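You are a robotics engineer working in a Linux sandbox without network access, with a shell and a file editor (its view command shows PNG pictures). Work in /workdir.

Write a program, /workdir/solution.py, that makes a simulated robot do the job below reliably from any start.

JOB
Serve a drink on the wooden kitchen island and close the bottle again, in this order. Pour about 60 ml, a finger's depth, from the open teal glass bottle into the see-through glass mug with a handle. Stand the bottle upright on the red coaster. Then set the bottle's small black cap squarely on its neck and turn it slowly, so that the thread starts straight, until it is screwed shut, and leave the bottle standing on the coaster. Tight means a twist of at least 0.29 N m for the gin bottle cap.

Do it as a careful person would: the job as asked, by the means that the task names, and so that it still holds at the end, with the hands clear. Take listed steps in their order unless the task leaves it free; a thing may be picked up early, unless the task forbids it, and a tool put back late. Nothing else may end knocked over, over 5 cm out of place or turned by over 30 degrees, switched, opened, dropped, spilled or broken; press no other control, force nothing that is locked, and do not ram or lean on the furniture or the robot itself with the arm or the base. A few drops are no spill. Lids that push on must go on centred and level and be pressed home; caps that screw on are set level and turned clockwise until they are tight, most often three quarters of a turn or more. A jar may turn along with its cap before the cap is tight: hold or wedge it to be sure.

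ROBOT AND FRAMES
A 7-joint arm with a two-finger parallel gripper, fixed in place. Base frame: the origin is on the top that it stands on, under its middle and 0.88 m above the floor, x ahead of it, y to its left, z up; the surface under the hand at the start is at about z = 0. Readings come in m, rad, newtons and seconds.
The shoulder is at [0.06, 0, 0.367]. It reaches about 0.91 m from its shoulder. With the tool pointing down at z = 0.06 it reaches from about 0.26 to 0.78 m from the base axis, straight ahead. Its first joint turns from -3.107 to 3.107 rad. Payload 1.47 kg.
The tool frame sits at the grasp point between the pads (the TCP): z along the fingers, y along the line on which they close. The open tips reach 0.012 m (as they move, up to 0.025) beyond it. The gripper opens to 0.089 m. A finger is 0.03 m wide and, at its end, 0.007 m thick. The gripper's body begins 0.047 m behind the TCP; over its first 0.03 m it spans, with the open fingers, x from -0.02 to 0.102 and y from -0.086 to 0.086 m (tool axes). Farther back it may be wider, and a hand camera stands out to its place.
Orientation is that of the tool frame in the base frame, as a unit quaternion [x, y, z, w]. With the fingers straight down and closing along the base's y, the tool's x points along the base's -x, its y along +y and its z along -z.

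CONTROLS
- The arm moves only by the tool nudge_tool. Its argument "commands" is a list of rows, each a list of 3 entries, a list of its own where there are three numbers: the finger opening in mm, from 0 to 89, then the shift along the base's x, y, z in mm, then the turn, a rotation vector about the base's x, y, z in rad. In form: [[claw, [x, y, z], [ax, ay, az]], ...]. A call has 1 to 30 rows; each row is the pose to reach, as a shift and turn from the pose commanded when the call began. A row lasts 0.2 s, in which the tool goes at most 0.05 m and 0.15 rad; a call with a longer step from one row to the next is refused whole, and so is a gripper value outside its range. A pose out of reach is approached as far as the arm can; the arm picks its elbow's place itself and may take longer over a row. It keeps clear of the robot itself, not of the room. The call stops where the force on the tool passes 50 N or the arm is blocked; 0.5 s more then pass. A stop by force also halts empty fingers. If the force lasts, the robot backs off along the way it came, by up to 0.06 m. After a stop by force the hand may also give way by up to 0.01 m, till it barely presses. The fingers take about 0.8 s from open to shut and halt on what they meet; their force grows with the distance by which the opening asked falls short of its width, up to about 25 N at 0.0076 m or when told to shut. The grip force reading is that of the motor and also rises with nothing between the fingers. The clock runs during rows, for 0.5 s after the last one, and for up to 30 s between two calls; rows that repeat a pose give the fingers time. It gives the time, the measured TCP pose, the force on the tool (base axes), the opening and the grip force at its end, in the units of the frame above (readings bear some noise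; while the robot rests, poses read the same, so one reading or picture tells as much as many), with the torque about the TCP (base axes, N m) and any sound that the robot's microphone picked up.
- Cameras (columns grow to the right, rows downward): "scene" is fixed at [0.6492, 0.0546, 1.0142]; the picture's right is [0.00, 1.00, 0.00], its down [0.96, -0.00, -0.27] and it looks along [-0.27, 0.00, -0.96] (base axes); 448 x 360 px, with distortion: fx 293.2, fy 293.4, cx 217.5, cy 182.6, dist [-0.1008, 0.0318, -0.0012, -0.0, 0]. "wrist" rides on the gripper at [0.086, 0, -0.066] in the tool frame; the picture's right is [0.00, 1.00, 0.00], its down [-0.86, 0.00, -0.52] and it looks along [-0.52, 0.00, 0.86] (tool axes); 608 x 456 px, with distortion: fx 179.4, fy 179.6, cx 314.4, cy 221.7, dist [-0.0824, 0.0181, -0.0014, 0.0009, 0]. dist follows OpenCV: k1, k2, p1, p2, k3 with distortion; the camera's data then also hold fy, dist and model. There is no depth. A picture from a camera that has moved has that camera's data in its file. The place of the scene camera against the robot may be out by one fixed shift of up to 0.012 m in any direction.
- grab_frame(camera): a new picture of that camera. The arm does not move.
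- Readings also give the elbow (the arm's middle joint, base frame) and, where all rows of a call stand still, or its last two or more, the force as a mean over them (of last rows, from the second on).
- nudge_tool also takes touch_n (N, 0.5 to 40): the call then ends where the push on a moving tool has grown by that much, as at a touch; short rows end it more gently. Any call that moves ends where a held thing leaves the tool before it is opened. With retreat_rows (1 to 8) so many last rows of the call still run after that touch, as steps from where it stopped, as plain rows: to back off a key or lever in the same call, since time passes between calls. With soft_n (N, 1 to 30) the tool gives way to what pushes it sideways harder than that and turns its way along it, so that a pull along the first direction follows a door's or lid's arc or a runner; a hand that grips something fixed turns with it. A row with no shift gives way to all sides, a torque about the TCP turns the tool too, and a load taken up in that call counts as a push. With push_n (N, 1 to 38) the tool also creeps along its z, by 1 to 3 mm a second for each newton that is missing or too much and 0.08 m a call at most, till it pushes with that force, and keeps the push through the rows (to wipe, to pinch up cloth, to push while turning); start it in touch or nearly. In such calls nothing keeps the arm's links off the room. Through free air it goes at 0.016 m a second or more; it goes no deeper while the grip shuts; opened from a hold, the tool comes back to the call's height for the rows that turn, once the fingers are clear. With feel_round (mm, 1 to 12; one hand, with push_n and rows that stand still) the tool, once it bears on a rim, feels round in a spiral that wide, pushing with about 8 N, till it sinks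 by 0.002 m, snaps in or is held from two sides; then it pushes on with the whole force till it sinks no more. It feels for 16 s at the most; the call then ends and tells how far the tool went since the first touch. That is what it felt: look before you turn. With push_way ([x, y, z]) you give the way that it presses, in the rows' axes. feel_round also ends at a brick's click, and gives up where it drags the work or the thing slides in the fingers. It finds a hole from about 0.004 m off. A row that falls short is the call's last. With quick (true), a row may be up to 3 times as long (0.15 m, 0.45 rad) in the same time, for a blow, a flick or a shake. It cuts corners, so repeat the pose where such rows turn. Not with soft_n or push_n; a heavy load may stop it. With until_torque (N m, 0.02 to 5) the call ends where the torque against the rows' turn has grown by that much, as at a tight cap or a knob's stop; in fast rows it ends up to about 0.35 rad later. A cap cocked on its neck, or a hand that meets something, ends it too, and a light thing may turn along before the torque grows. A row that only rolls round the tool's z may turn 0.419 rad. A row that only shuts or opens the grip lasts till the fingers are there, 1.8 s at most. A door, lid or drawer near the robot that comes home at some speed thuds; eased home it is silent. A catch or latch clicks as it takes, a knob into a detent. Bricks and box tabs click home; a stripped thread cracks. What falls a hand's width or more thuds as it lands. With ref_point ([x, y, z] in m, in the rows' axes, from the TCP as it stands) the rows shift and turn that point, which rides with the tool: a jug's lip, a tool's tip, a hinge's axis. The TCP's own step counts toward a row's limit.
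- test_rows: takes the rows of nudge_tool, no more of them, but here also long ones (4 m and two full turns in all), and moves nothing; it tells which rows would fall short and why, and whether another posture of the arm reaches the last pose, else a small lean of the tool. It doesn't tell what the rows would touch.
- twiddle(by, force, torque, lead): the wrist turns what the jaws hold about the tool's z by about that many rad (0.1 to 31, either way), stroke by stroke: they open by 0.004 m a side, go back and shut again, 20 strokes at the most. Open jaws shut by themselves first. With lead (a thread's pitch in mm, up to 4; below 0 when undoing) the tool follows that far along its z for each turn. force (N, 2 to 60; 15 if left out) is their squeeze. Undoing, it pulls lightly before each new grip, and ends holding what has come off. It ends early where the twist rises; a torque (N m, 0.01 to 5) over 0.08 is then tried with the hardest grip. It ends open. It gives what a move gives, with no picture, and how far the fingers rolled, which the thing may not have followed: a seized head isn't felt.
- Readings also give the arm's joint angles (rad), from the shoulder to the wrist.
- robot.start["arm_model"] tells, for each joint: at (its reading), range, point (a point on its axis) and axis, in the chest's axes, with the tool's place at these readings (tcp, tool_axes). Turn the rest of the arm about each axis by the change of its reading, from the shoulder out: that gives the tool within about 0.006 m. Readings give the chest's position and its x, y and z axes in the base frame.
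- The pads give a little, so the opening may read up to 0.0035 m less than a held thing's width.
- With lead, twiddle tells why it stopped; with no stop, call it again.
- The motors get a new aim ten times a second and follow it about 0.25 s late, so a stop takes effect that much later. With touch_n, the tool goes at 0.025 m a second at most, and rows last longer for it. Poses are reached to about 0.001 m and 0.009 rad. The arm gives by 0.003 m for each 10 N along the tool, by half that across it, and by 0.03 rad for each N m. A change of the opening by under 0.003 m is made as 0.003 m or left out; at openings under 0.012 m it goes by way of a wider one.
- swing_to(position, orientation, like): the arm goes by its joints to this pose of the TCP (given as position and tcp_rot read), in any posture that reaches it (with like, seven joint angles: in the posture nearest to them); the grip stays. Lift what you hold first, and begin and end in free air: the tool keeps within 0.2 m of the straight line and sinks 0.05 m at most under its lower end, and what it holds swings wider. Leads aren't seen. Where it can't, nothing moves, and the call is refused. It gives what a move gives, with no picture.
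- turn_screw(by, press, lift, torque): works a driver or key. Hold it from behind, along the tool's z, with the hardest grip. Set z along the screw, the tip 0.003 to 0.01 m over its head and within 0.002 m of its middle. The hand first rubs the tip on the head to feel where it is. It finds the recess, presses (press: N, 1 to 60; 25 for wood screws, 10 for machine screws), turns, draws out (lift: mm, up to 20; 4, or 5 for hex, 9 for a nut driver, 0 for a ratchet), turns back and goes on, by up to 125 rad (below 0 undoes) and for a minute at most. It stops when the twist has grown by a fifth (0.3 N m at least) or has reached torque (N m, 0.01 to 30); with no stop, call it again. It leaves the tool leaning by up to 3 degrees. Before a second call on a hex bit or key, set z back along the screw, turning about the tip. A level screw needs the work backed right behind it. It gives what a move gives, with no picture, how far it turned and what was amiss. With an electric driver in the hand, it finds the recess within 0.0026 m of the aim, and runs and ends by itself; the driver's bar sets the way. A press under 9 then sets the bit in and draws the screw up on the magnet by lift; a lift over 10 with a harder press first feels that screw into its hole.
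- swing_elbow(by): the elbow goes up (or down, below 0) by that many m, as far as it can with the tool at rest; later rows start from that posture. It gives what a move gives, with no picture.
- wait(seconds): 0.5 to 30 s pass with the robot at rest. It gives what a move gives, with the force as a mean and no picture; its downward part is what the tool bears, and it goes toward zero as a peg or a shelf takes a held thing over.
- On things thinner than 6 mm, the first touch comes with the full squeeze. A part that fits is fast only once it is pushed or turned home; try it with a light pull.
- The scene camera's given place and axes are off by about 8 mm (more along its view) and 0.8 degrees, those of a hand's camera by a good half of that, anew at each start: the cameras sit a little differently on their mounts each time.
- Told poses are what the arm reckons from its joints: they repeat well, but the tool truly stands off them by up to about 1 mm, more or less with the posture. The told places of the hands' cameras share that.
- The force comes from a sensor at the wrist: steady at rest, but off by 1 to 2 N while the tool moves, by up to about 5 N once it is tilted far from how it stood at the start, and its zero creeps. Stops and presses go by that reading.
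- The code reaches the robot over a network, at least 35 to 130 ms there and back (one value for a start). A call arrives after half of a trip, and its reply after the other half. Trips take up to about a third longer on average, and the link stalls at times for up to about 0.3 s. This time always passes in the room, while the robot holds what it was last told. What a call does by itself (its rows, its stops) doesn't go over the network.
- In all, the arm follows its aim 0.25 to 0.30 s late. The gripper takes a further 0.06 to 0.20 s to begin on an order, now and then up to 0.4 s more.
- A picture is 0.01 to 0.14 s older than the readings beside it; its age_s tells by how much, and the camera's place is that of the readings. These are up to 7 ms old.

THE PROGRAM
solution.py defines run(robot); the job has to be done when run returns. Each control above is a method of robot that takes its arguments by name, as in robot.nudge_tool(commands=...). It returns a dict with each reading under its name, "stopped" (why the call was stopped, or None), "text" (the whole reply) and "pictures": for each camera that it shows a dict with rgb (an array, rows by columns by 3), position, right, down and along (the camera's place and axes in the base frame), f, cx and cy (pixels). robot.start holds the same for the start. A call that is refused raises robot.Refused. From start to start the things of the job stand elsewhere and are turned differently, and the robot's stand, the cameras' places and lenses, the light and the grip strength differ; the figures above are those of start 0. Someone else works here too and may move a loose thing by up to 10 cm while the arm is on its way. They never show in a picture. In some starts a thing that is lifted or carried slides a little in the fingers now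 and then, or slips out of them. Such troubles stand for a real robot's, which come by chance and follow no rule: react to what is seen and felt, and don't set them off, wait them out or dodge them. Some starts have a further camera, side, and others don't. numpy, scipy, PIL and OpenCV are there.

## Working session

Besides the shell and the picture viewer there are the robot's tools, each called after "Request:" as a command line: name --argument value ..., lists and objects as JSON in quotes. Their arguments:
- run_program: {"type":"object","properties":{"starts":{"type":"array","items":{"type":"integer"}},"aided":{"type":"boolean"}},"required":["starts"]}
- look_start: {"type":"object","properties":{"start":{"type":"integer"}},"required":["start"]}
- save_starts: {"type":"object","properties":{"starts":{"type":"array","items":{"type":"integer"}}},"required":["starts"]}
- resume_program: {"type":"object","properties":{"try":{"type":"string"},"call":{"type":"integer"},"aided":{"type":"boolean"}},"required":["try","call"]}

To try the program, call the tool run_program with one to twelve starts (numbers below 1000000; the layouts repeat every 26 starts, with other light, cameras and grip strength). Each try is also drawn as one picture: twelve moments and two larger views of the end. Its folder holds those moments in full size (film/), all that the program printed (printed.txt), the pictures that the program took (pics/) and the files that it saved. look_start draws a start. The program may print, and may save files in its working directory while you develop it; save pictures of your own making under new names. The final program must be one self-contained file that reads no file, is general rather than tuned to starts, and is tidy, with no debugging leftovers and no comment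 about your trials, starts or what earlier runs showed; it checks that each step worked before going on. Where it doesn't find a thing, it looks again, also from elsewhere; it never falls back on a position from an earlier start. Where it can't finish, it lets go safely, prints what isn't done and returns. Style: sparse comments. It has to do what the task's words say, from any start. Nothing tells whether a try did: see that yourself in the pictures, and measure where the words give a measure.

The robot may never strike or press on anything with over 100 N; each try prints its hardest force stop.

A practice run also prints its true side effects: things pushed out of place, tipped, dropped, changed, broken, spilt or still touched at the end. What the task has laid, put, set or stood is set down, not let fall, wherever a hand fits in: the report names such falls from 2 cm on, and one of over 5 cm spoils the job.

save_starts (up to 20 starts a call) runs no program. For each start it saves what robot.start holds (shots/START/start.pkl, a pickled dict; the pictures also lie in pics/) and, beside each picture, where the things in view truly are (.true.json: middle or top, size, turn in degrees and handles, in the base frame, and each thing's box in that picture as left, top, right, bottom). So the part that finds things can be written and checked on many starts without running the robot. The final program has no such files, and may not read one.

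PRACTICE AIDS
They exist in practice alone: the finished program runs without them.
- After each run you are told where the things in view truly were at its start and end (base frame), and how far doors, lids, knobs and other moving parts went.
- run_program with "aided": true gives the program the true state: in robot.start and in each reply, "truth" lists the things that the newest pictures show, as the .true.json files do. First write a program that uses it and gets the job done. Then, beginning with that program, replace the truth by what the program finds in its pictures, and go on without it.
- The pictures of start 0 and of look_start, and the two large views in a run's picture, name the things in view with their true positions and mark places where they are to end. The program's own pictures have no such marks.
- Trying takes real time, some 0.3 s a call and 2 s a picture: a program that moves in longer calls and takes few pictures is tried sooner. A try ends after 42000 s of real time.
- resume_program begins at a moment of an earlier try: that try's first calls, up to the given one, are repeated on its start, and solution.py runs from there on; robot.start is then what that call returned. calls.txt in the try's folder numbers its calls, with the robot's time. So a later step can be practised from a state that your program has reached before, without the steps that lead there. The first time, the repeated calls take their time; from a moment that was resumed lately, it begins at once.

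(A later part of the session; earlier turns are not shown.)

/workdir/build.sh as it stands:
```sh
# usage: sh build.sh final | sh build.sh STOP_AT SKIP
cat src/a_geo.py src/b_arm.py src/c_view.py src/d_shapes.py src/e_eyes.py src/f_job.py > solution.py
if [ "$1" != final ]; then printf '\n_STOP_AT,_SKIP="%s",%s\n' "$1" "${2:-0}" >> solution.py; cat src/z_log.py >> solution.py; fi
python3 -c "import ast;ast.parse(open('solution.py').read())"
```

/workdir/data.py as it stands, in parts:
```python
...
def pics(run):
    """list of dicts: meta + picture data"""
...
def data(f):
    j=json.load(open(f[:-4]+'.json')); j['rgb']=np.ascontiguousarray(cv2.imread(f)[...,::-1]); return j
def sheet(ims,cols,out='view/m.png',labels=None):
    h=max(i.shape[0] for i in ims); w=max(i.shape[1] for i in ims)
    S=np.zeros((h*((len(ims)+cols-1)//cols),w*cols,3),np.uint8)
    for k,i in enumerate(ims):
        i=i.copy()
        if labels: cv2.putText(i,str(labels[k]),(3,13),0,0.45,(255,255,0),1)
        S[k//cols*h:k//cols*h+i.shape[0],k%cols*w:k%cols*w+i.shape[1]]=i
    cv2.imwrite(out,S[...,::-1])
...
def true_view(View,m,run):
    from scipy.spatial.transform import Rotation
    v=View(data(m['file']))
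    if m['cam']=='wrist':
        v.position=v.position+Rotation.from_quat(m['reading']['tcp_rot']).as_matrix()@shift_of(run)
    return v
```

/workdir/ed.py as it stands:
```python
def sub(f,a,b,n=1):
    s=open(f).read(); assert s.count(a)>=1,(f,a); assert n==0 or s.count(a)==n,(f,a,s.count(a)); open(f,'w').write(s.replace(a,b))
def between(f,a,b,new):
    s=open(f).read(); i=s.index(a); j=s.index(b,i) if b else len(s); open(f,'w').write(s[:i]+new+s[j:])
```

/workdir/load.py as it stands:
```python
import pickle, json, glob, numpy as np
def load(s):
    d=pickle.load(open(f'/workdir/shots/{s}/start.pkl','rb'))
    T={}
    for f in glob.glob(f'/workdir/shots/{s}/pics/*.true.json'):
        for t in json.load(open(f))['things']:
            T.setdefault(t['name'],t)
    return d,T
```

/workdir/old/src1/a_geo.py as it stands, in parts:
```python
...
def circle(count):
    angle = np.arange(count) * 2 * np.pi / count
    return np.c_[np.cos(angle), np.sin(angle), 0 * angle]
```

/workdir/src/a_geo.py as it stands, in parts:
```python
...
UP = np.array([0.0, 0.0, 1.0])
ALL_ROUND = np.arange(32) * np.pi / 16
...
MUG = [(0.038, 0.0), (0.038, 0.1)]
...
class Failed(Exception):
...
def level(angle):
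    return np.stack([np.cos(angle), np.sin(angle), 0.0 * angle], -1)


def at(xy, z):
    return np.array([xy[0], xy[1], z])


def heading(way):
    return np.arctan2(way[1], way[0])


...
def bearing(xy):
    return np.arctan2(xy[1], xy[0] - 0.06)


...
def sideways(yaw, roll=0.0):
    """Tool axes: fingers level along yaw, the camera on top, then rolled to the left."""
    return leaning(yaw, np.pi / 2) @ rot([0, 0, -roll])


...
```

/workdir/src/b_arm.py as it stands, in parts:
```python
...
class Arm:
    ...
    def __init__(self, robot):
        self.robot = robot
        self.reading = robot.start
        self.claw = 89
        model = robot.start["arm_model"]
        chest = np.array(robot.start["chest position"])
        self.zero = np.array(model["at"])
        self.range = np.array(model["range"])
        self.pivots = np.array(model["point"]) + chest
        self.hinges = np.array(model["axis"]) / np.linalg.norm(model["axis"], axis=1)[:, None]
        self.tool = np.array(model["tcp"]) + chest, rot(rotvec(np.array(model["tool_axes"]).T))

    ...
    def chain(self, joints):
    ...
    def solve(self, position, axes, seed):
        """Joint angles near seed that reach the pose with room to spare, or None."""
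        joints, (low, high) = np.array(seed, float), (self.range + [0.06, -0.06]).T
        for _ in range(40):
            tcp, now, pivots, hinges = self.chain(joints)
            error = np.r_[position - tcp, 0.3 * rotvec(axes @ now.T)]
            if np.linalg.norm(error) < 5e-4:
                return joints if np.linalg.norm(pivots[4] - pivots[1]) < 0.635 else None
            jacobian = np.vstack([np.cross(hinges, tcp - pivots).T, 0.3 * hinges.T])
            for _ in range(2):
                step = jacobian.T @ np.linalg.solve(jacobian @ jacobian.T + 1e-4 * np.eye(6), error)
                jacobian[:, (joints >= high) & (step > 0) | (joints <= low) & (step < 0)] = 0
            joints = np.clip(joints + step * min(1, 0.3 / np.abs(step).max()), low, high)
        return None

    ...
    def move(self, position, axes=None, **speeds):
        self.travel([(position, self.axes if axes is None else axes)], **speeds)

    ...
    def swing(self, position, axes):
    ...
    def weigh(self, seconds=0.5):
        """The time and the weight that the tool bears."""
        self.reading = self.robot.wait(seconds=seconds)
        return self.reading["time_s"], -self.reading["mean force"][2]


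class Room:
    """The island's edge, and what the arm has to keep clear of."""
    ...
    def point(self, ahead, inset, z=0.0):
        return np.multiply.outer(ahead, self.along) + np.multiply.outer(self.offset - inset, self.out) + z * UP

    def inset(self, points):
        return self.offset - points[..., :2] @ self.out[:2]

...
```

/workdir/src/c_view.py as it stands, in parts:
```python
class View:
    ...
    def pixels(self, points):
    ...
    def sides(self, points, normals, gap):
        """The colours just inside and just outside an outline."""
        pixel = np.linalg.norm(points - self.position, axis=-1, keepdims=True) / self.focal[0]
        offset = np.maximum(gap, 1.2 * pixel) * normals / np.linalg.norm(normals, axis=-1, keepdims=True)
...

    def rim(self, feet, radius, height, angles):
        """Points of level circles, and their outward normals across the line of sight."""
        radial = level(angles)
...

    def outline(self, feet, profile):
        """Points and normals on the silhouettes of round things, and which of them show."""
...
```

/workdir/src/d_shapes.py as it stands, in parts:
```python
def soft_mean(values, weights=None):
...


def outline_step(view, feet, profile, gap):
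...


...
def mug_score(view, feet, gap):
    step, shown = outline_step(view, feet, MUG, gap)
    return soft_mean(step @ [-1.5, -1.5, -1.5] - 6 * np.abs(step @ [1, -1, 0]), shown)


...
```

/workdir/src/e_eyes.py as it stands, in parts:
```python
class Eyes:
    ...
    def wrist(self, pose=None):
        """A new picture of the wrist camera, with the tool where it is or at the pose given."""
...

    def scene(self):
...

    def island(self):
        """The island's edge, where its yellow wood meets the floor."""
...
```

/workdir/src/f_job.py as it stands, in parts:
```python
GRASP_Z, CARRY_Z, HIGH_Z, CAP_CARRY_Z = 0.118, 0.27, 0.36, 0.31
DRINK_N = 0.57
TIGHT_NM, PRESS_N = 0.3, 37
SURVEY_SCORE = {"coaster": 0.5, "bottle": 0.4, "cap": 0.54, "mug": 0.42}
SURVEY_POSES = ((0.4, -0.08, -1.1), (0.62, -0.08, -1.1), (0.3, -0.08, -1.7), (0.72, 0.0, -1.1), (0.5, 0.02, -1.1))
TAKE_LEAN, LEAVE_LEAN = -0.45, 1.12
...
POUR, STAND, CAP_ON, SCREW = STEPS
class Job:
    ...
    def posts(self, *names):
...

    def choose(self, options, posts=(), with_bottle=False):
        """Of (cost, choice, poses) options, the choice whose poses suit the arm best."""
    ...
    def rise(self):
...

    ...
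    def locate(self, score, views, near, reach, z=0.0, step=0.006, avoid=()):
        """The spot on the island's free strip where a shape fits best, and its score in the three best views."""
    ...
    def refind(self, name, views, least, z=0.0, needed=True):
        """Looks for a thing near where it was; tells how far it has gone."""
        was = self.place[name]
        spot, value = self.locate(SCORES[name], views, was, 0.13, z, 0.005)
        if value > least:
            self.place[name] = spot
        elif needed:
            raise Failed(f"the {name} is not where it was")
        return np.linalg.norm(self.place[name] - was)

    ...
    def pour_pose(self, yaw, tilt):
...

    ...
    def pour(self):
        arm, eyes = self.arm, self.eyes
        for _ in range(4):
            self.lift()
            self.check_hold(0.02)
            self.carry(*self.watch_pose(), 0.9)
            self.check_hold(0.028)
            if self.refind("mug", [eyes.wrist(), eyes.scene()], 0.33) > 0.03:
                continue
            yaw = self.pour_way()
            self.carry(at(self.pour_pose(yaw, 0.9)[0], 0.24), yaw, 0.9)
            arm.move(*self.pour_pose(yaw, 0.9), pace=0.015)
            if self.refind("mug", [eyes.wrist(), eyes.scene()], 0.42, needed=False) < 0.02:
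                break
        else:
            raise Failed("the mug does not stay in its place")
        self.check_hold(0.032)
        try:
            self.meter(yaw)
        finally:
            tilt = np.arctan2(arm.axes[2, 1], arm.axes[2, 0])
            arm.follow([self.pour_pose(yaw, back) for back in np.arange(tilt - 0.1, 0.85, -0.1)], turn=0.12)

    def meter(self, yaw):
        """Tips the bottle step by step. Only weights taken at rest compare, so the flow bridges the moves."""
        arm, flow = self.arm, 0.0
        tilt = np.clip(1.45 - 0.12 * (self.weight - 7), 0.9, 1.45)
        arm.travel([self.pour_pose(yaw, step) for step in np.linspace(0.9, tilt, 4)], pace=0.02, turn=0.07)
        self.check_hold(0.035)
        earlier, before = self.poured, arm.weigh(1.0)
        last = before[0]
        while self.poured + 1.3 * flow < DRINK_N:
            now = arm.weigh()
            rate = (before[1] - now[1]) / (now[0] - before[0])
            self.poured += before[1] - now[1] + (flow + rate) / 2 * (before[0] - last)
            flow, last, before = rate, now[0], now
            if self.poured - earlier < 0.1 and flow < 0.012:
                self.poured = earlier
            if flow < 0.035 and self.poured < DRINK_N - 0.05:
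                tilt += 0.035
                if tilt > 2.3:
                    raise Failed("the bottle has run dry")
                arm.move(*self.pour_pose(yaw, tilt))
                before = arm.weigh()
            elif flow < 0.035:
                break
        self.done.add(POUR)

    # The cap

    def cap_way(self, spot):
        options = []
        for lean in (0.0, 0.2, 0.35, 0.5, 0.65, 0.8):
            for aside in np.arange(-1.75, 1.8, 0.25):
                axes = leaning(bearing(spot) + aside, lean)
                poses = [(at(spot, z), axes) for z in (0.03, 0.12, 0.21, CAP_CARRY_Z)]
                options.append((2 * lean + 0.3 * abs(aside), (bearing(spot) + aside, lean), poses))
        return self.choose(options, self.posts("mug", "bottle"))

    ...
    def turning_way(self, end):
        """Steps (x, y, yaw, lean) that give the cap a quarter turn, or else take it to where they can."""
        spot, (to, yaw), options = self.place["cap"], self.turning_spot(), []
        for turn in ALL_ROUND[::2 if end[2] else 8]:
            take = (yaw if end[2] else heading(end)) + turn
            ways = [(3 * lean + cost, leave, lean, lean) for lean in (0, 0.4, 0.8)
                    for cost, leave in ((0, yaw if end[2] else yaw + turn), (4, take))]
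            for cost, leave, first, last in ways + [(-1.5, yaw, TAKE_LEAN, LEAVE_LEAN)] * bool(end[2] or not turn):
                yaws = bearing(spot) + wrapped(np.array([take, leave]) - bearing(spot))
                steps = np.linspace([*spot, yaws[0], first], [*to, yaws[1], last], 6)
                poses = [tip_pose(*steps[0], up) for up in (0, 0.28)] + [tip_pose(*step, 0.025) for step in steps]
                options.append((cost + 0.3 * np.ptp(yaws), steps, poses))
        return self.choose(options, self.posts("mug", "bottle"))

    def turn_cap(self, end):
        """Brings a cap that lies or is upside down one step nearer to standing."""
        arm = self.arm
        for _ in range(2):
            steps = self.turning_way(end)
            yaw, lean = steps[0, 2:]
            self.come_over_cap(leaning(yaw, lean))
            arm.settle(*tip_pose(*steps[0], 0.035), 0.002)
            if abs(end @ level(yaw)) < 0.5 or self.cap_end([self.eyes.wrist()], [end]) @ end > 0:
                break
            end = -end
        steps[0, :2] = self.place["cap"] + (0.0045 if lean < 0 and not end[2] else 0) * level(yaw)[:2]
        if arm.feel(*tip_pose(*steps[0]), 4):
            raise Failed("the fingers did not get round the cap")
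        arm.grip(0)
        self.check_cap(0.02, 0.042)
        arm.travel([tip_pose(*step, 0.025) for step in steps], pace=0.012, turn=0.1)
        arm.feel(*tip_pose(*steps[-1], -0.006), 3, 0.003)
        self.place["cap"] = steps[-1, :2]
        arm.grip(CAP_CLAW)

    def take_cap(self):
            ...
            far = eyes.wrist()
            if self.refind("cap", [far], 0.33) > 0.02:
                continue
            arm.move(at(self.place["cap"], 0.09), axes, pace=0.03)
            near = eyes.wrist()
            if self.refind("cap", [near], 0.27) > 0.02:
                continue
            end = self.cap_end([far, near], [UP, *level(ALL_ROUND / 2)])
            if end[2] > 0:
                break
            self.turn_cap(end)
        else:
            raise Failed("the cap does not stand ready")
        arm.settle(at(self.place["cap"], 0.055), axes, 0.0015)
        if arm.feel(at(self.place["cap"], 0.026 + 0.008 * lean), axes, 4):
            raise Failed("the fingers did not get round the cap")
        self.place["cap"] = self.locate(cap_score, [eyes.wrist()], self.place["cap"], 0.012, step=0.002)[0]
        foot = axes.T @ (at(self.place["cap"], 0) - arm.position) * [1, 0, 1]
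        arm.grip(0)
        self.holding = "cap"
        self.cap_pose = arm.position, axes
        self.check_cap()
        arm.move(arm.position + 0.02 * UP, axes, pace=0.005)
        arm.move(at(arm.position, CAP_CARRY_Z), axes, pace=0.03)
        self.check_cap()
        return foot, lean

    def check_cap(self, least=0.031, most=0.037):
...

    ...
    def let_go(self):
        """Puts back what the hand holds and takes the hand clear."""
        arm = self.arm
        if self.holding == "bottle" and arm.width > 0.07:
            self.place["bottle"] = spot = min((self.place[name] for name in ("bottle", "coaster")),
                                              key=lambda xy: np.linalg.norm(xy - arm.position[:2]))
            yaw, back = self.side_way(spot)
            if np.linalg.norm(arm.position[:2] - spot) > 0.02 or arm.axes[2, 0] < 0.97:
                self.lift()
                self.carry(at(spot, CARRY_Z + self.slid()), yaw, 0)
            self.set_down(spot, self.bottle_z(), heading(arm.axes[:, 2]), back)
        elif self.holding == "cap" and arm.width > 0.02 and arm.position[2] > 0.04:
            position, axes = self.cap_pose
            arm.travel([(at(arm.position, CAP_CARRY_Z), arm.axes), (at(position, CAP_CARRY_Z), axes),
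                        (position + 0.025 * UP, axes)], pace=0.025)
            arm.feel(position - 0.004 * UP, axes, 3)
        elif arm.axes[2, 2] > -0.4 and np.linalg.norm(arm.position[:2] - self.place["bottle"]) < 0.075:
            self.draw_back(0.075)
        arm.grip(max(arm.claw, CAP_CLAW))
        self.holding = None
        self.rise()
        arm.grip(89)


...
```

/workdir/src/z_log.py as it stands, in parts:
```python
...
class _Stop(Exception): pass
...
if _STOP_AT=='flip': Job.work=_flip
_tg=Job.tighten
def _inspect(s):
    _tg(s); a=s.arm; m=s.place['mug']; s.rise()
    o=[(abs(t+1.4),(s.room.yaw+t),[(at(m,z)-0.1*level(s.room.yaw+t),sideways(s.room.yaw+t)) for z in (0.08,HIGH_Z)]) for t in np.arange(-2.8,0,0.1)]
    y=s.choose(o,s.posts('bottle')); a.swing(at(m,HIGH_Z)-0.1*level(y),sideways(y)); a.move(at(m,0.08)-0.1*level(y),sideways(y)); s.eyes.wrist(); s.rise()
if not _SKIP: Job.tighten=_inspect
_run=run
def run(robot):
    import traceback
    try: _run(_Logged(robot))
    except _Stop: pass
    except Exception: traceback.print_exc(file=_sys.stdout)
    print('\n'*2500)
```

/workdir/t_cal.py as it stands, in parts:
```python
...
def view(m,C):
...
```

View /workdir/view/m.png

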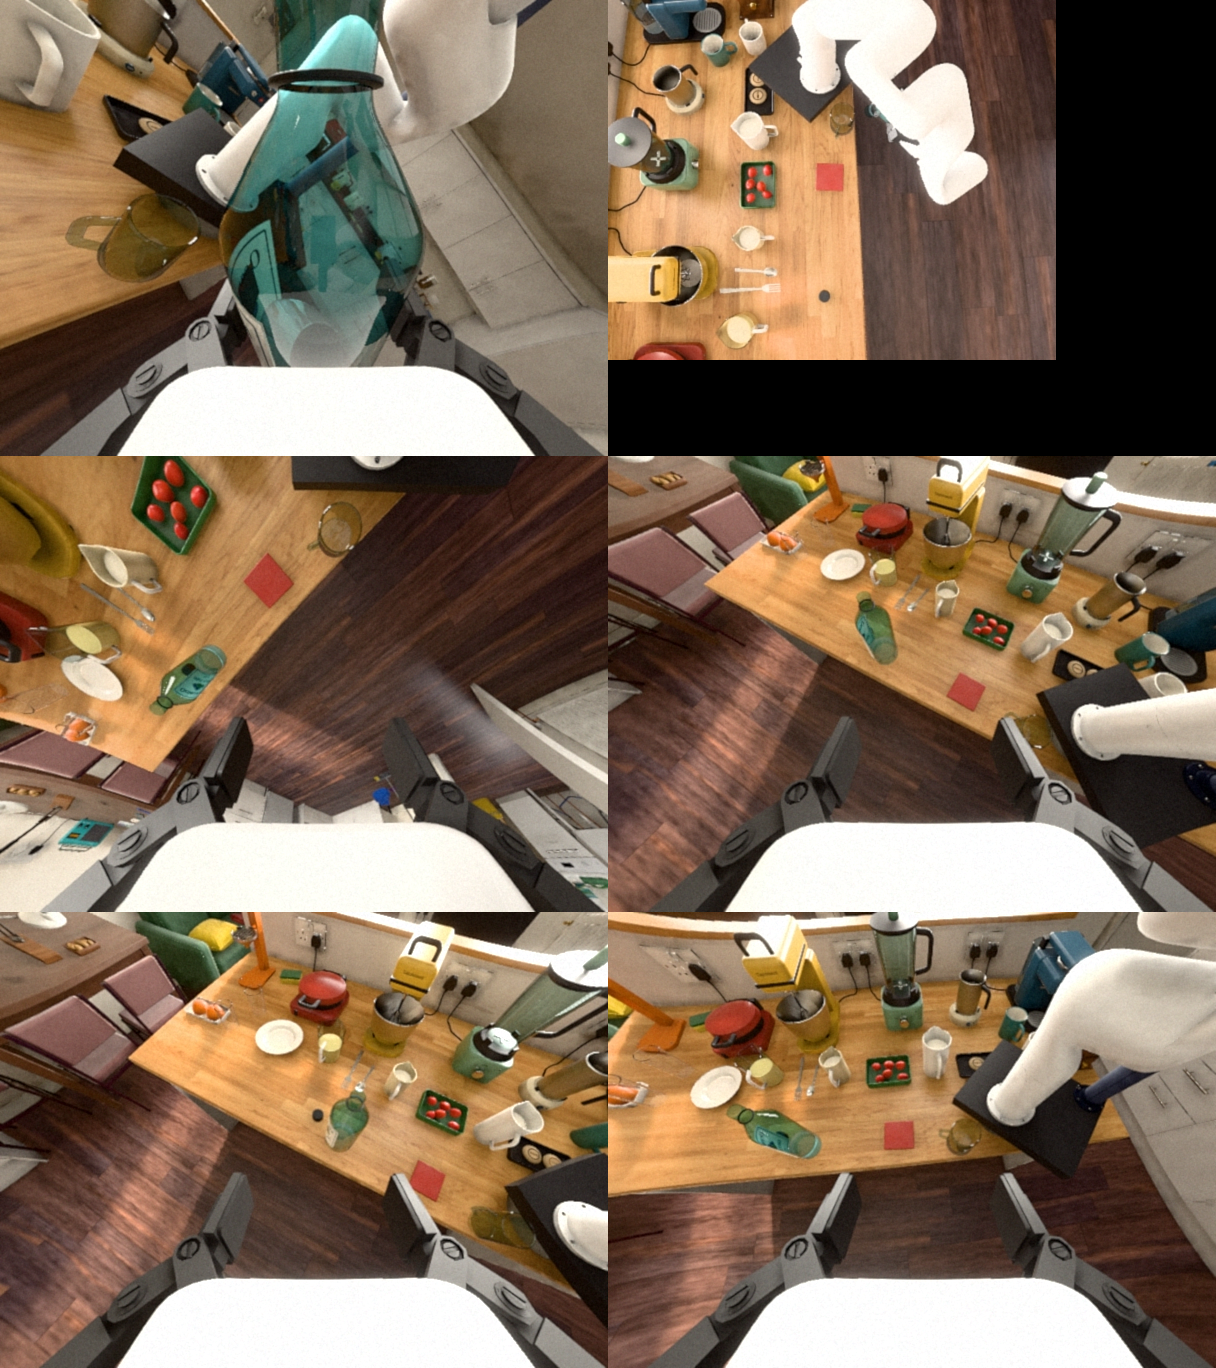

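```bash
cd /workdir && cat t_sv.py; cat > t_mug.py <<'EOF'
from data import *
import sys,time
for f in 'a_geo b_arm c_view d_shapes e_eyes f_job'.split(): exec(open('src/%s.py'%f).read())
from load import load
np.set_printoptions(precision=2,suppress=True,linewidth=200)
class Rb:
    def grab_frame(s,camera): return dict(pictures={camera:s.start['pictures'][camera]})
def parts(view,feet,gap):
    p,n,shown=view.outline(feet,MUG); i,o=view.sides(p,n,gap); st=i-o
    return st@[-1.5,-1.5,-1.5]-6*np.abs(st@[1,-1,0]),shown,i,o
def v1(view,feet,gap):
    x,sh,i,o=parts(view,feet,gap); return soft_mean(np.maximum(x,-0.2),sh)
def v2(view,feet,gap):
    x,sh,i,o=parts(view,feet,gap); wood=np.clip((o@[0,1,-1]-0.15)/0.15,0,1); return soft_mean(x*wood,sh)
def v3(view,feet,gap):
    x,sh,i,o=parts(view,feet,gap); wood=np.nan_to_num(np.clip((o@[0,1,-1]-0.15)/0.15,0,1))*sh
    return (np.nan_to_num(np.tanh(x))*wood).sum(-1)/(0.75*wood.sum(-1)+0.25*sh.sum(-1))
VS=[mug_score,v1,v2,v3]
if __name__=='__main__':
  for run in sorted(sum((glob.glob(a) for a in sys.argv[1:]),[])):
    s=int(run.split('start')[1]); d,T=load(s%26); r=Rb(); r.start=d; job=Job(r); job.room=job.eyes.island()
    M=pics(run); m=T['glass mug']; mug=np.array(m['centre'][:2])-0.015*level(np.radians(m['yaw']))[:2]
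    S=[m for m in M if 'survey' in m['stack'] and 'island' not in m['stack']][:4]; W=[m for m in M if m['stack'][1]=='pour'][:2]
    if len(W)<2 or len(S)<4: continue
    sv=[true_view(View,m,run) for m in S]; wv=[true_view(View,m,run) for m in W]
    co=np.array(T['coaster']['centre'][:2]); sh=at(co-job.locate(coaster_score,[v for v,m in zip(sv,S) if m['cam']=='scene'],co,0.054)[0],0)
    for v,m in zip(sv+wv,S+W):
        if m['cam']=='scene': v.position=v.position+sh
    out=''
    for sc in VS:
        out+=' |'
        av=[co,np.array(T['gin bottle']['centre'][:2])]
        a,va=job.locate(sc,sv,mug,0.014,step=0.007); b,vb=job.locate(sc,sv,job.room.point(0.55,0.16),(0.42,0.16),step=0.007,avoid=av+[mug])
        out+=' %.2f/%.2f e%.0f'%(va,vb,1000*np.linalg.norm(a-mug))
        a,va=job.locate(sc,wv,mug,0.015,step=0.005); b,vb=job.locate(sc,wv,mug,0.13,step=0.005,avoid=[mug])
        out+=' w %.2f/%.2f e%.0f'%(va,vb,1000*np.linalg.norm(a-mug))
    print(run[5:8],'%2d'%s,out,flush=True)
EOF
(python3 t_mug.py 'runs/021*' 'runs/018*' > /tmp/o1 2>&1 & python3 t_mug.py 'runs/019*' > /tmp/o2 2>&1; wait); cat /tmp/o1 /tmp/o2
```

```text
from data import *
import sys
for f in 'a_geo b_arm c_view d_shapes'.split(): exec(open('src/%s.py'%f).read())
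NM=dict(bottle='gin bottle',mug='glass mug',coaster='coaster',cap='gin bottle cap')
for run in sorted(glob.glob('runs/019*')):
    P=pics(run); T={}
    for m in P[:8]:
        for k,a in m['truth'].items(): T.setdefault(k,a)
    sv=[m for m in P[:5]]
    views=[true_view(View,m,run) for m in (P[0],P[2],P[3])]; sc=View(data(P[4]['file'])) if P[4]['cam']=='scene' else None
    c=np.array(T['coaster']['centre'][:2]); seen,_=search(lambda p,g:coaster_score(sc,np.c_[p,0*p[:,0]],g),c,0.05,0.006,0.001); sc.position=sc.position+at(c-seen,0)
    k=np.array(T['gin bottle cap']['centre'][:2]); yaw=np.arctan2(k[1],k[0])-np.arctan2(0.03,0.72); yaw=np.round(yaw/np.radians(5))*np.radians(5)
    out=run[-2:]
    for name in ('bottle','cap','mug'):
        t=np.array(T[NM[name]]['centre'][:2])
        if name=='mug': t=t-0.015*level(np.radians(T[NM[name]]['yaw']))[:2]
        def f(p,g,far):
            feet=np.outer(p[:,0],level(yaw))+np.outer(p[:,1],level(yaw+np.pi/2))
            s=np.sort([SCORES[name](v,feet,g) for v in views+[sc]],0)
            d=np.linalg.norm(feet[:,:2]-t,axis=1); ok=d>0.03 if far else d<0.03
            if name=='mug':
                for o in ('gin bottle','coaster','gin bottle cap'): ok&=np.linalg.norm(feet[:,:2]-T[o]['centre'][:2],axis=1)>0.06
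            return np.where(ok,s[-N:].mean(0),-1)
        out+=' | '+name
        for N in (2,3):
            p,v=search(lambda p,g:f(p,g,0),(0.55,0.0),(0.42,0.16),0.007,0.0012); q,w=search(lambda p,g:f(p,g,1),(0.55,0.0),(0.42,0.16),0.007,0.0012)
            out+=' %.2f/%.2f e%d'%(v,w,1000*np.linalg.norm(p[0]*level(yaw)[:2]+p[1]*level(yaw+np.pi/2)[:2]-t))
    print(out)
```

```bash
cd /workdir && sed -i "s/m\['stack'\]\[1\]=='pour'/m['stack'][2]=='pour'/" t_mug.py && (python3 t_mug.py 'runs/021*' 'runs/018*' > /tmp/o1 2>&1 & python3 t_mug.py 'runs/019*' > /tmp/o2 2>&1; wait); cat /tmp/o1 /tmp/o2
```

```text
Traceback (most recent call last):
  File "/workdir/t_mug.py", line 25, in <module>
    sv=[true_view(View,m,run) for m in S]; wv=[true_view(View,m,run) for m in W]
        ~~~~~~~~~^^^^^^^^^^^^
  File "/workdir/data.py", line 29, in true_view
    v.position=v.position+Rotation.from_quat(m['reading']['tcp_rot']).as_matrix()@shift_of(run)
                                                                                  ~~~~~~~~^^^^^
  File "/workdir/data.py", line 23, in shift_of
    l=[l for l in open(run+'/printed.txt') if ' fit ' in l][-1]
      ~~~~~~~~~~~~~~~~~~~~~~~~~~~~~~~~~~~~~~~~~~~~~~~~~~~~~^^^^
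IndexError: list index out of range
019 12  | 0.86/0.37 e4 w 0.74/0.09 e7 | 0.86/0.42 e4 w 0.75/0.16 e7 | 0.86/0.31 e4 w 0.71/0.07 e7 | 0.86/0.38 e4 w 0.71/0.08 e7
019 32  | 0.44/0.23 e3 w 0.41/0.25 e4 | 0.52/0.30 e3 w 0.47/0.32 e4 | 0.47/0.20 e3 w 0.40/0.21 e0 | 0.60/0.26 e3 w 0.52/0.35 e1
019 36  | 0.66/0.28 e4 w 0.63/0.12 e4 | 0.70/0.38 e4 w 0.68/0.15 e4 | 0.66/0.22 e5 w 0.57/0.13 e4 | 0.73/0.29 e5 w 0.66/0.18 e4
019 39  | 0.84/0.33 e5 w 0.72/0.04 e4 | 0.84/0.42 e5 w 0.74/0.10 e4 | 0.84/0.31 e5 w 0.71/0.04 e4 | 0.83/0.34 e5 w 0.71/0.04 e4
019 42  | 0.77/0.33 e5 w 0.61/0.20 e1 | 0.79/0.36 e5 w 0.63/0.27 e1 | 0.73/0.24 e5 w 0.55/0.09 e1 | 0.77/0.33 e5 w 0.64/0.05 e1
019 43  | 0.91/0.19 e2 w 0.71/0.19 e3 | 0.91/0.28 e2 w 0.74/0.22 e2 | 0.91/0.18 e2 w 0.71/0.16 e3 | 0.91/0.23 e2 w 0.71/0.19 e3
019 45  | 0.62/0.30 e2 w 0.33/0.17 e3 | 0.65/0.36 e2 w 0.47/0.20 e2 | 0.56/0.22 e2 w 0.35/0.14 e3 | 0.62/0.29 e2 w 0.40/0.20 e3
019 46  | 0.56/0.28 e2 w 0.49/0.22 e4 | 0.60/0.37 e2 w 0.56/0.31 e7 | 0.59/0.29 e2 w 0.51/0.23 e7 | 0.61/0.34 e10 w 0.53/0.31 e7
019 47  | 0.75/0.30 e3 w 0.56/0.16 e1 | 0.77/0.42 e3 w 0.60/0.22 e1 | 0.75/0.28 e3 w 0.56/0.21 e1 | 0.75/0.34 e3 w 0.56/0.28 e1
019 49  | 0.68/0.27 e7 w 0.59/0.07 e1 | 0.72/0.30 e7 w 0.62/0.16 e1 | 0.68/0.28 e7 w 0.59/0.05 e1 | 0.67/0.45 e7 w 0.59/0.10 e1
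```

```bash
cd /workdir && (python3 t_mug.py 'runs/021*start1*' 'runs/021*start0' > /tmp/o1 2>&1 & python3 t_mug.py 'runs/021*start[234]*' > /tmp/o2 2>&1; wait); cat /tmp/o1 /tmp/o2
```

```text
021  0  | 0.75/0.36 e2 w 0.74/0.06 e0 | 0.78/0.45 e2 w 0.75/0.07 e1 | 0.78/0.30 e2 w 0.69/0.07 e1 | 0.83/0.46 e2 w 0.70/0.12 e1
021  1  | 0.75/0.27 e2 w 0.71/0.08 e5 | 0.75/0.36 e2 w 0.71/0.16 e4 | 0.73/0.27 e2 w 0.70/0.08 e5 | 0.79/0.33 e2 w 0.69/0.10 e5
021 15  | 0.40/0.24 e3 w 0.35/0.23 e6 | 0.54/0.28 e3 w 0.51/0.23 e6 | 0.43/0.23 e3 w 0.38/0.18 e6 | 0.46/0.39 e3 w 0.42/0.31 e6
021 23  | 0.77/0.20 e2 w 0.71/0.18 e3 | 0.77/0.25 e2 w 0.74/0.22 e3 | 0.72/0.20 e2 w 0.62/0.14 e4 | 0.74/0.37 e2 w 0.64/0.18 e3
021  3  | 0.69/0.20 e7 w 0.61/0.12 e3 | 0.74/0.26 e7 w 0.66/0.23 e3 | 0.67/0.16 e7 w 0.63/0.13 e3 | 0.69/0.22 e8 w 0.65/0.19 e3
021  4  | 0.79/0.25 e2 w 0.55/0.14 e2 | 0.81/0.39 e2 w 0.59/0.19 e1 | 0.79/0.26 e2 w 0.54/0.05 e2 | 0.79/0.27 e2 w 0.55/0.08 e1
```

```bash
cd /workdir && cat > v1.py <<'EOF'
from data import *
import sys
for f in 'a_geo b_arm c_view d_shapes'.split(): exec(open('src/%s.py'%f).read())
ims=[];L=[]
for run in sorted(sum((glob.glob(a) for a in sys.argv[1:]),[])):
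    P=[m for m in pics(run) if '_inspect' in m['stack'][:3]]
    if not P: continue
    m=P[-1]; v=true_view(View,m,run); t=m['truth']['glass mug']; c=at(np.array(t['centre'][:2])-0.015*level(np.radians(t['yaw']))[:2],0)
    im=data(m['file'])['rgb']; u=v.pixels(c+0.04*UP).astype(int); x0,y0=max(0,u[0]-70),max(0,u[1]-80)
    big=cv2.resize(im[y0:y0+150,x0:x0+140],None,fx=3,fy=3,interpolation=cv2.INTER_CUBIC); ims.append(big); L.append(run[5:])
sheet(ims,min(3,len(ims)),labels=L)
EOF
python3 v1.py 'runs/021*'; python3 -c "
from load import load
d,T=load(0); print(T['glass mug'])"
```

```text
{'name': 'glass mug', 'centre': [0.376, 0.108, 0.05], 'size': [0.106, 0.076, 0.1], 'yaw': 84.0, 'tilt': 0, 'foot_top_z': [0.0, 0.1], 'box': [353, 107, 407, 150]}
```

View /workdir/view/m.png

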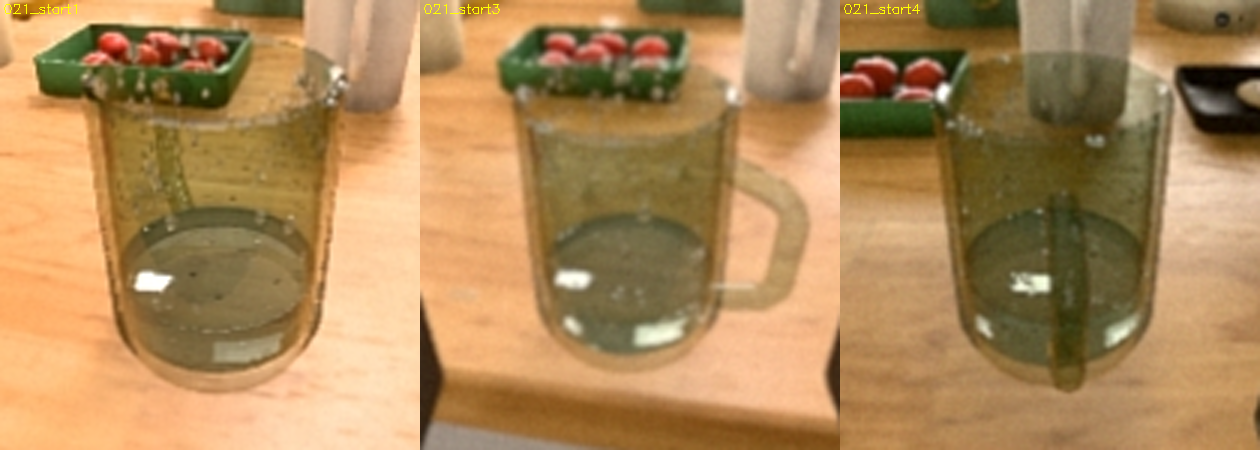

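```bash
cd /workdir && cat > t_level.py <<'EOF'
from data import *
import sys
for f in 'a_geo b_arm c_view d_shapes'.split(): exec(open('src/%s.py'%f).read())
np.set_printoptions(precision=1,suppress=True)
def level_fit(v,c,r=None):
    def sc(x):
        st,sh=outline_step(v,at(c+x[:2],0)[None],[(x[2],x[3]),(x[2],x[4])],0.0008)
        return np.average(np.nan_to_num(st@[-1,0,0.6]),-1,sh)[0]
    best=None
    for top in (0.018,0.026,0.034):
        x=np.array([0,0,r or 0.034,0.007,top]); b=sc(x)
        for st in (0.002,0.001,0.0005,0.00025):
            for _ in range(6):
                for d in np.vstack([np.eye(5),[[1,0,0,1,1],[0,1,0,1,1],[1,0,0,-1,-1],[0,1,0,-1,-1]]]):
                    if r and d[2]: continue
                    for s in (-st,st):
                        q=sc(x+s*d)
                        if q>b: x,b=x+s*d,q
        if best is None or b>best[0]: best=b,x
    return best
if __name__=='__main__':
  ims=[];L=[]
  for run in sorted(sum((glob.glob(a) for a in sys.argv[1:]),[])):
    P=[m for m in pics(run) if '_inspect' in m['stack'][:3]]
    if not P: continue
    m=P[-1]; v=true_view(View,m,run); t=m['truth']['glass mug']; c=np.array(t['centre'][:2])-0.015*level(np.radians(t['yaw']))[:2]
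    b,x=level_fit(v,c); pl=[l.split()[1][:5] for l in open(run+'/printed.txt') if 'poured' in l]
    print(run,'%.2f'%b,x*1000,'depth %.1f ml %.0f'%(1000*(x[4]-x[3]),np.pi*x[2]**2*(x[4]-x[3])*1e6),pl)
    im=data(m['file'])['rgb']; u=v.pixels(at(c,0.03)).astype(int); x0,y0=max(0,u[0]-50),max(0,u[1]-45)
    big=cv2.resize(im[y0:y0+90,x0:x0+100],None,fx=4,fy=4,interpolation=cv2.INTER_CUBIC)
    for z in x[3:]:
        for p in v.pixels(v.rim(at(c+x[:2],0)[None],x[2],z,ALL_ROUND)[0])[0]: cv2.circle(big,tuple(((p-[x0,y0]+0.5)*4-0.5).astype(int).tolist()),1,(255,0,0),-1)
    ims.append(big); L.append(run[5:])
  sheet(ims,min(3,len(ims)),labels=L)
EOF
python3 t_level.py 'runs/021*'
```

```text
runs/021_start1 0.15 [ 0.  -4.  31.8  8.  32.8] depth 24.8 ml 78 ['0.606']
runs/021_start3 0.15 [ 3.5 -7.5 32.   4.2 28.2] depth 24.0 ml 77 ['0.626']
runs/021_start4 0.12 [-0.5 -5.8 32.   2.  30.8] depth 28.7 ml 92 ['0.670']
```

View /workdir/view/m.png

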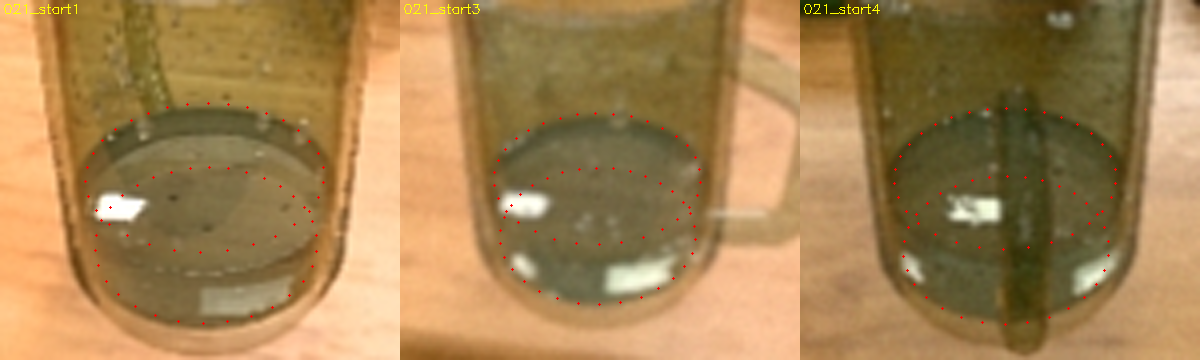

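```bash
cd /workdir && cat > e3.py <<'EOF'
from ed import *
f='src/d_shapes.py'
sub(f,'return soft_mean(step @ [-1.5, -1.5, -1.5] - 6 * np.abs(step @ [1, -1, 0]), shown)',
      'return soft_mean(np.maximum(step @ [-1.5, -1.5, -1.5] - 6 * np.abs(step @ [1, -1, 0]), -0.2), shown)')
f='src/f_job.py'
sub(f,'"mug": 0.42}','"mug": 0.48}')
sub(f,'[eyes.wrist(), eyes.scene()], 0.33) > 0.03','[eyes.wrist(), eyes.scene()], 0.38) > 0.03')
sub(f,'[eyes.wrist(), eyes.scene()], 0.42, needed=False)','[eyes.wrist(), eyes.scene()], 0.48, needed=False)')
sub(f,'''        elif needed:
''','''        elif needed and np.linalg.norm(spot - was) > 0.012:
''')
between(f,'        earlier, before = self.poured, arm.weigh(1.0)','    # The cap','''        earlier, before = self.poured, arm.weigh(1.0)
        last = before[0]
        while True:
            now = arm.weigh()
            rate = (before[1] - now[1]) / (now[0] - before[0])
            self.poured += before[1] - now[1] + (0.3 * flow + 0.8 * rate) * (before[0] - last)
            flow, last, before = rate, now[0], now
            if self.poured - earlier < 0.1 and flow < 0.012:
                self.poured = earlier
            left = DRINK_N - self.poured
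            if left < 0.02 + 1.2 * max(flow, 0.02):
                break
            if flow < min(0.035, left / 6):
                tilt += min(0.035, left / 12)
                if tilt > 2.3:
                    raise Failed("the bottle has run dry")
                arm.move(*self.pour_pose(yaw, tilt))
                before = arm.weigh()
        self.done.add(POUR)

''')
sub(f,'for lean in (0.0, 0.2, 0.35, 0.5, 0.65, 0.8):','for lean in (0.0, 0.2, 0.35, 0.5, 0.65, 0.8, LEAVE_LEAN):')
between(f,'''        for turn in ALL_ROUND[::2 if end[2] else 8]:''','''                yaws = bearing(spot)''','''        square = yaw if end[2] else heading(end)
        for askew, turn in [(0, turn) for turn in ALL_ROUND[::2 if end[2] else 8]] + [(6, bearing(spot) - square)]:
            take = square + turn
            ways = [(3 * lean + askew + cost, leave, lean, lean) for lean in (0, 0.4, 0.8, LEAVE_LEAN)
                    for cost, leave in ((0, yaw if end[2] else yaw + turn), (4, take))]
            if end[2] < 0 or end[2] == turn == 0:
                ways.append((-1.5, yaw, TAKE_LEAN, LEAVE_LEAN))
            for cost, leave, first, last in ways:
''')
sub(f,'"""Brings a cap that lies or is upside down one step nearer to standing."""','"""Brings a cap that is hard to reach, lies or is upside down one step nearer to standing ready."""')
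sub(f,'(0.0045 if lean < 0 and not end[2] else 0) * level(yaw)[:2]','(0.0045 if lean < 0 and not end[2] else 0.008 * max(lean, 0)) * level(yaw)[:2]')
sub(f,'self.check_cap(0.02, 0.042)','self.check_cap(0.02, 0.044)')
sub(f,'''            if end[2] > 0:
                break''','''            if end[2] > 0 and lean < 0.6:
                break''')
sub(f,'''        arm.move(at(arm.position, CAP_CARRY_Z), axes, pace=0.03)
        self.check_cap()
        return foot, lean
''','''        arm.move(self.way_up(axes), axes, pace=0.03)
        self.check_cap()
        return foot, lean

    def way_up(self, axes):
        """Where to lift the cap to: towards the bottle, if there is room."""
        start = self.arm.position
        towards, options = level(heading(self.place["bottle"] - start[:2])), []
        for by in (0.0, 0.05, 0.1):
            top = at(start, CAP_CARRY_Z) + by * towards
            options.append((-10 * by, top, [(point, axes) for point in np.linspace(start, top, 6) if by]))
        return self.choose(options, self.posts("mug", "bottle"))
''')
sub(f,'''            self.place["bottle"] = spot = min((self.place[name] for name in ("bottle", "coaster")),
                                              key=lambda xy: np.linalg.norm(xy - arm.position[:2]))
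''','''            self.place["bottle"] = spot = self.place["coaster" if POUR in self.done else "bottle"]
''')
f='src/z_log.py'
between(f,'_tg=Job.tighten','_run=run','''def _inspect(s):
    a=s.arm; m=s.place['mug']; s.rise(); R=s.room; ah=m@R.along[:2]
    o=[]
    for t in np.arange(-2.4,-0.8,0.1):
        for z in (0.025,0.045,0.07):
            ax=sideways(R.yaw+t,np.pi/2); p=at(m,z)-0.03*ax[:,0]; p=p-ax[:,2]*(R.inset(p)+0.04)/-np.sin(t)
            o.append((abs(t+1.6)+30*z,(p,ax),[(p,ax),(at(p,HIGH_Z),ax)]))
    p,ax=s.choose(o,s.posts('bottle','mug')); a.swing(at(p,HIGH_Z),ax); a.move(p,ax); s.eyes.wrist(); s.rise()
_sb=Job.stand_bottle
def _sb2(s):
    _sb(s)
    if not _SKIP:
        try: _inspect(s)
        except Failed as e: print('inspect failed',e)
    if _STOP_AT=='level': raise _Stop()
Job.stand_bottle=_sb2
''')
EOF
python3 e3.py; rm e3.py; cat > t_turn.py <<'EOF'
for f in 'a_geo b_arm c_view d_shapes e_eyes f_job'.split(): exec(open('src/%s.py'%f).read())
from load import load
import time
np.set_printoptions(precision=2,suppress=True,linewidth=200)
class Rb: pass
d,T=load(0); r=Rb(); r.start=d; job=Job(r); job.room=Room(0.0,0.15)
print(d['arm_model']['range'],max(np.linalg.norm(np.subtract(*job.arm.chain(np.array([0,0,0,q,0,0,0]))[2][[4,1]])) for q in np.linspace(-1,3,200)))
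job.place=dict(bottle=np.array([0.51,0.0]),mug=np.array([0.3,0.08]))
for spot in ([0.7,0.03],[0.8,0.03],[0.83,0],[0.85,0.0],[0.87,0.0],[0.885,0.02],[0.9,0.0],[0.91,0],[0.58,0],[0.6,0],[0.62,0],[0.51,0.07],[0.51,0.1],[0.51,-0.07],[0.44,0],[0.41,0],[0.56,0.05],[0.56,-0.05],[0.46,0.05],[0.46,-0.05]):
    job.place['cap']=np.array(spot); out=''; t=time.time()
    try: out+='way %s'%np.array(job.cap_way(spot))
    except Failed: out+='noway'
    for end in [UP,-UP,*level(np.arange(4)*np.pi/4)]:
        try:
            s=job.turning_way(end); out+=' | %s %.1f %d %.1f'%('Q' if s[0,3]<0 else 'm%.1f'%s[0,3],s[0,2],100*np.linalg.norm(s[-1,:2]-spot),s[-1,2])
        except Failed: out+=' | none'
    print(spot,out,'%.1fs'%(time.time()-t))
EOF
python3 t_turn.py
```

```text
[[-3.05433, 3.05433], [-2.02458, 2.05949], [-3.05433, 3.05433], [-0.05236, 3.15905], [-3.05433, 3.05433], [-1.65806, 3.10669], [-3.05433, 3.05433]] 0.6488892838091064
[0.7, 0.03] way [0.05 0.  ] | m0.0 -1.3 5 -1.3 | Q -1.3 5 -1.3 | m0.0 1.6 5 0.3 | m0.0 2.4 5 0.3 | m0.0 1.6 5 -1.3 | m0.0 -2.4 5 0.3 0.8s
[0.8, 0.03] way [-0.71  0.35] | m0.4 -0.9 13 -1.3 | Q -2.1 13 -1.3 | m0.4 -0.0 13 -1.3 | m0.4 -0.8 13 -0.8 | none | m0.4 -0.8 13 -0.8 1.9s
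[0.83, 0] way [0.   0.35] | m0.4 -0.5 17 -1.3 | m0.4 -0.5 17 -1.3 | m0.4 0.0 17 -1.3 | m0.8 -0.8 17 -0.8 | none | m0.8 -0.8 17 -0.8 2.3s
[0.85, 0.0] way [0.  0.5] | m0.4 -0.1 19 -1.3 | m0.4 -0.1 19 -1.3 | m0.4 0.0 19 -1.3 | m0.8 -0.8 19 -0.8 | none | m0.8 -0.8 19 -0.8 2.7s
[0.87, 0.0] way [0.5 0.8] | m0.8 -0.5 21 -1.3 | m0.8 -0.5 21 -1.3 | none | none | none | none 3.6s
[0.885, 0.02] noway | m1.1 -0.5 22 -1.3 | m1.1 -0.5 22 -1.3 | none | none | none | none 4.1s
[0.9, 0.0] noway | none | none | none | none | none | none 4.3s
[0.91, 0] noway | none | none | none | none | none | none 4.2s
[0.58, 0] noway | none | none | none | none | none | none 1.9s
[0.6, 0] noway | m0.4 -2.1 10 -1.3 | m0.4 -2.1 10 -1.3 | none | none | none | none 1.4s
[0.62, 0] way [-1.75  0.65] | m0.4 -2.1 9 -1.3 | m0.4 -2.1 9 -1.3 | m0.8 -1.6 9 -1.6 | m0.4 2.4 9 2.4 | m0.8 -1.6 9 -1.6 | m0.4 2.4 9 2.4 1.4s
[0.51, 0.07] way [-1.6   1.12] | m1.1 -1.7 16 -1.3 | m1.1 -1.7 16 -1.3 | m0.8 -1.6 16 -1.6 | m1.1 -0.8 16 -0.8 | m0.8 -1.6 16 -1.6 | m1.1 -0.8 16 -0.8 2.0s
[0.51, 0.1] way [1.22 0.  ] | m0.0 1.4 16 -1.3 | m0.0 1.4 16 -1.3 | m0.0 1.6 16 0.3 | m0.4 -0.8 16 -0.8 | m0.0 1.6 16 -1.3 | m0.4 -0.8 16 -0.8 1.6s
[0.51, -0.07] noway | none | none | none | none | none | none 1.9s
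[0.44, 0] noway | none | none | none | none | none | none 1.9s
[0.41, 0] way [-0.75  0.5 ] | none | none | none | none | none | none 1.9s
[0.56, 0.05] way [-1.65  1.12] | m0.8 -2.1 11 -1.3 | m0.8 -2.1 11 -1.3 | m0.8 -1.6 11 -1.6 | none | m0.8 -1.6 11 -1.6 | none 1.8s
[0.56, -0.05] noway | none | none | none | none | none | none 1.9s
[0.46, 0.05] way [-1.38  1.12] | m1.1 -1.7 21 -1.3 | m1.1 -1.7 21 -1.3 | none | none | none | none 1.8s
[0.46, -0.05] noway | none | none | none | none | none | none 1.9s
```

```bash
cd /workdir && cat > e3.py <<'EOF'
from ed import *
sub('src/b_arm.py','< 0.635 else None','< 0.644 else None')
f='src/f_job.py'
sub(f,'for z in (0.03, 0.12, 0.21, CAP_CARRY_Z)]','for z in (0.03 if lean < 0.6 else 0.09, 0.12, 0.21, CAP_CARRY_Z)]')
sub(f,'((0, yaw if end[2] else yaw + turn), (4, take))]','((0, yaw if end[2] else yaw + turn), (4, take), (5, yaw))]')
EOF
python3 e3.py; rm e3.py; python3 t_turn.py | head -9; python3 t_cw.py | cut -c1-150 | sed -n '1,8p;17p'; sh build.sh level 0
```

```text
[[-3.05433, 3.05433], [-2.02458, 2.05949], [-3.05433, 3.05433], [-0.05236, 3.15905], [-3.05433, 3.05433], [-1.65806, 3.10669], [-3.05433, 3.05433]] 0.6488892838091064
[0.7, 0.03] way [0.05 0.  ] | m0.0 -1.3 5 -1.3 | Q -1.3 5 -1.3 | m0.0 1.6 5 0.3 | m0.0 2.4 5 0.3 | m0.0 1.6 5 -1.3 | m0.0 -2.4 5 0.3 0.7s
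[0.8, 0.03] way [0.04 0.2 ] | m0.4 -0.9 13 -1.3 | Q -2.5 13 -1.3 | m0.4 -0.0 13 -1.3 | m0.4 -0.8 13 -0.8 | m0.4 -0.0 13 -1.3 | m0.4 -0.8 13 -0.8 1.7s
[0.83, 0] way [0.   0.35] | m0.4 -0.5 17 -1.3 | m0.4 -0.5 17 -1.3 | m0.4 0.0 17 -1.3 | m0.8 -0.8 17 -0.8 | m0.4 0.0 17 -1.3 | m0.8 -0.8 17 -0.8 2.2s
[0.85, 0.0] way [0.   0.65] | m0.4 -0.1 19 -1.3 | m0.4 -0.1 19 -1.3 | m0.4 0.0 19 -1.3 | m0.8 -0.8 19 -0.8 | m0.4 0.0 19 -1.3 | m0.8 -0.8 19 -0.8 2.3s
[0.87, 0.0] way [0.   0.65] | m0.8 -0.5 21 -1.3 | m0.8 -0.5 21 -1.3 | none | m1.1 -0.8 21 -0.8 | none | m1.1 -0.8 21 -0.8 3.4s
[0.885, 0.02] way [0.02 0.65] | m0.8 -0.5 22 -1.3 | m0.8 -0.5 22 -1.3 | none | none | none | none 3.5s
[0.9, 0.0] way [0.   0.65] | m1.1 -0.5 24 -1.3 | m1.1 -0.5 24 -1.3 | none | none | none | none 4.4s
[0.91, 0] way [0.  0.8] | none | none | none | none | none | none 4.5s
0 [ 0.51 -0.02] [0.72 0.01] 2  | d 0.215 aside 0.00 lean 0.00 gap 0.045 | d 0.265 aside -0.75 lean 0.20 gap 0.055
1 [0.51 0.1 ] [0.72 0.04] 2  | d 0.214 aside 0.00 lean 0.00 gap 0.045 | d 0.262 aside 0.00 lean 0.20 gap 0.045
2 [0.51 0.03] [0.72 0.01] 2  | d 0.206 aside 0.00 lean 0.00 gap 0.041 | d 0.256 aside 0.00 lean 0.20 gap 0.035
3 [0.5  0.12] [0.72 0.03] 2  | d 0.234 aside 0.00 lean 0.00 gap 0.045 | d 0.281 aside 0.00 lean 0.20 gap 0.045
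4 [0.66 0.08] [0.72 0.02] 2  | d 0.082 NONE | d 0.122 aside 1.25 lean 0.50 gap -0.009
5 [0.51 0.04] [0.72 0.02] 2  | d 0.214 aside 0.00 lean 0.00 gap 0.045 | d 0.264 aside 0.75 lean 0.20 gap 0.050
6 [0.47 0.06] [0.72 0.01] 2  | d 0.258 aside 0.00 lean 0.00 gap 0.045 | d 0.307 aside 0.00 lean 0.20 gap 0.045
7 [ 0.49 -0.04] [0.72 0.01] 2  | d 0.238 aside 0.00 lean 0.00 gap 0.045 | d 0.287 aside 0.00 lean 0.20 gap 0.045
16 [ 0.64 -0.03] [0.72 0.02] 2  | d 0.095 NONE | d 0.141 aside -1.00 lean 0.35 gap -0.004
```

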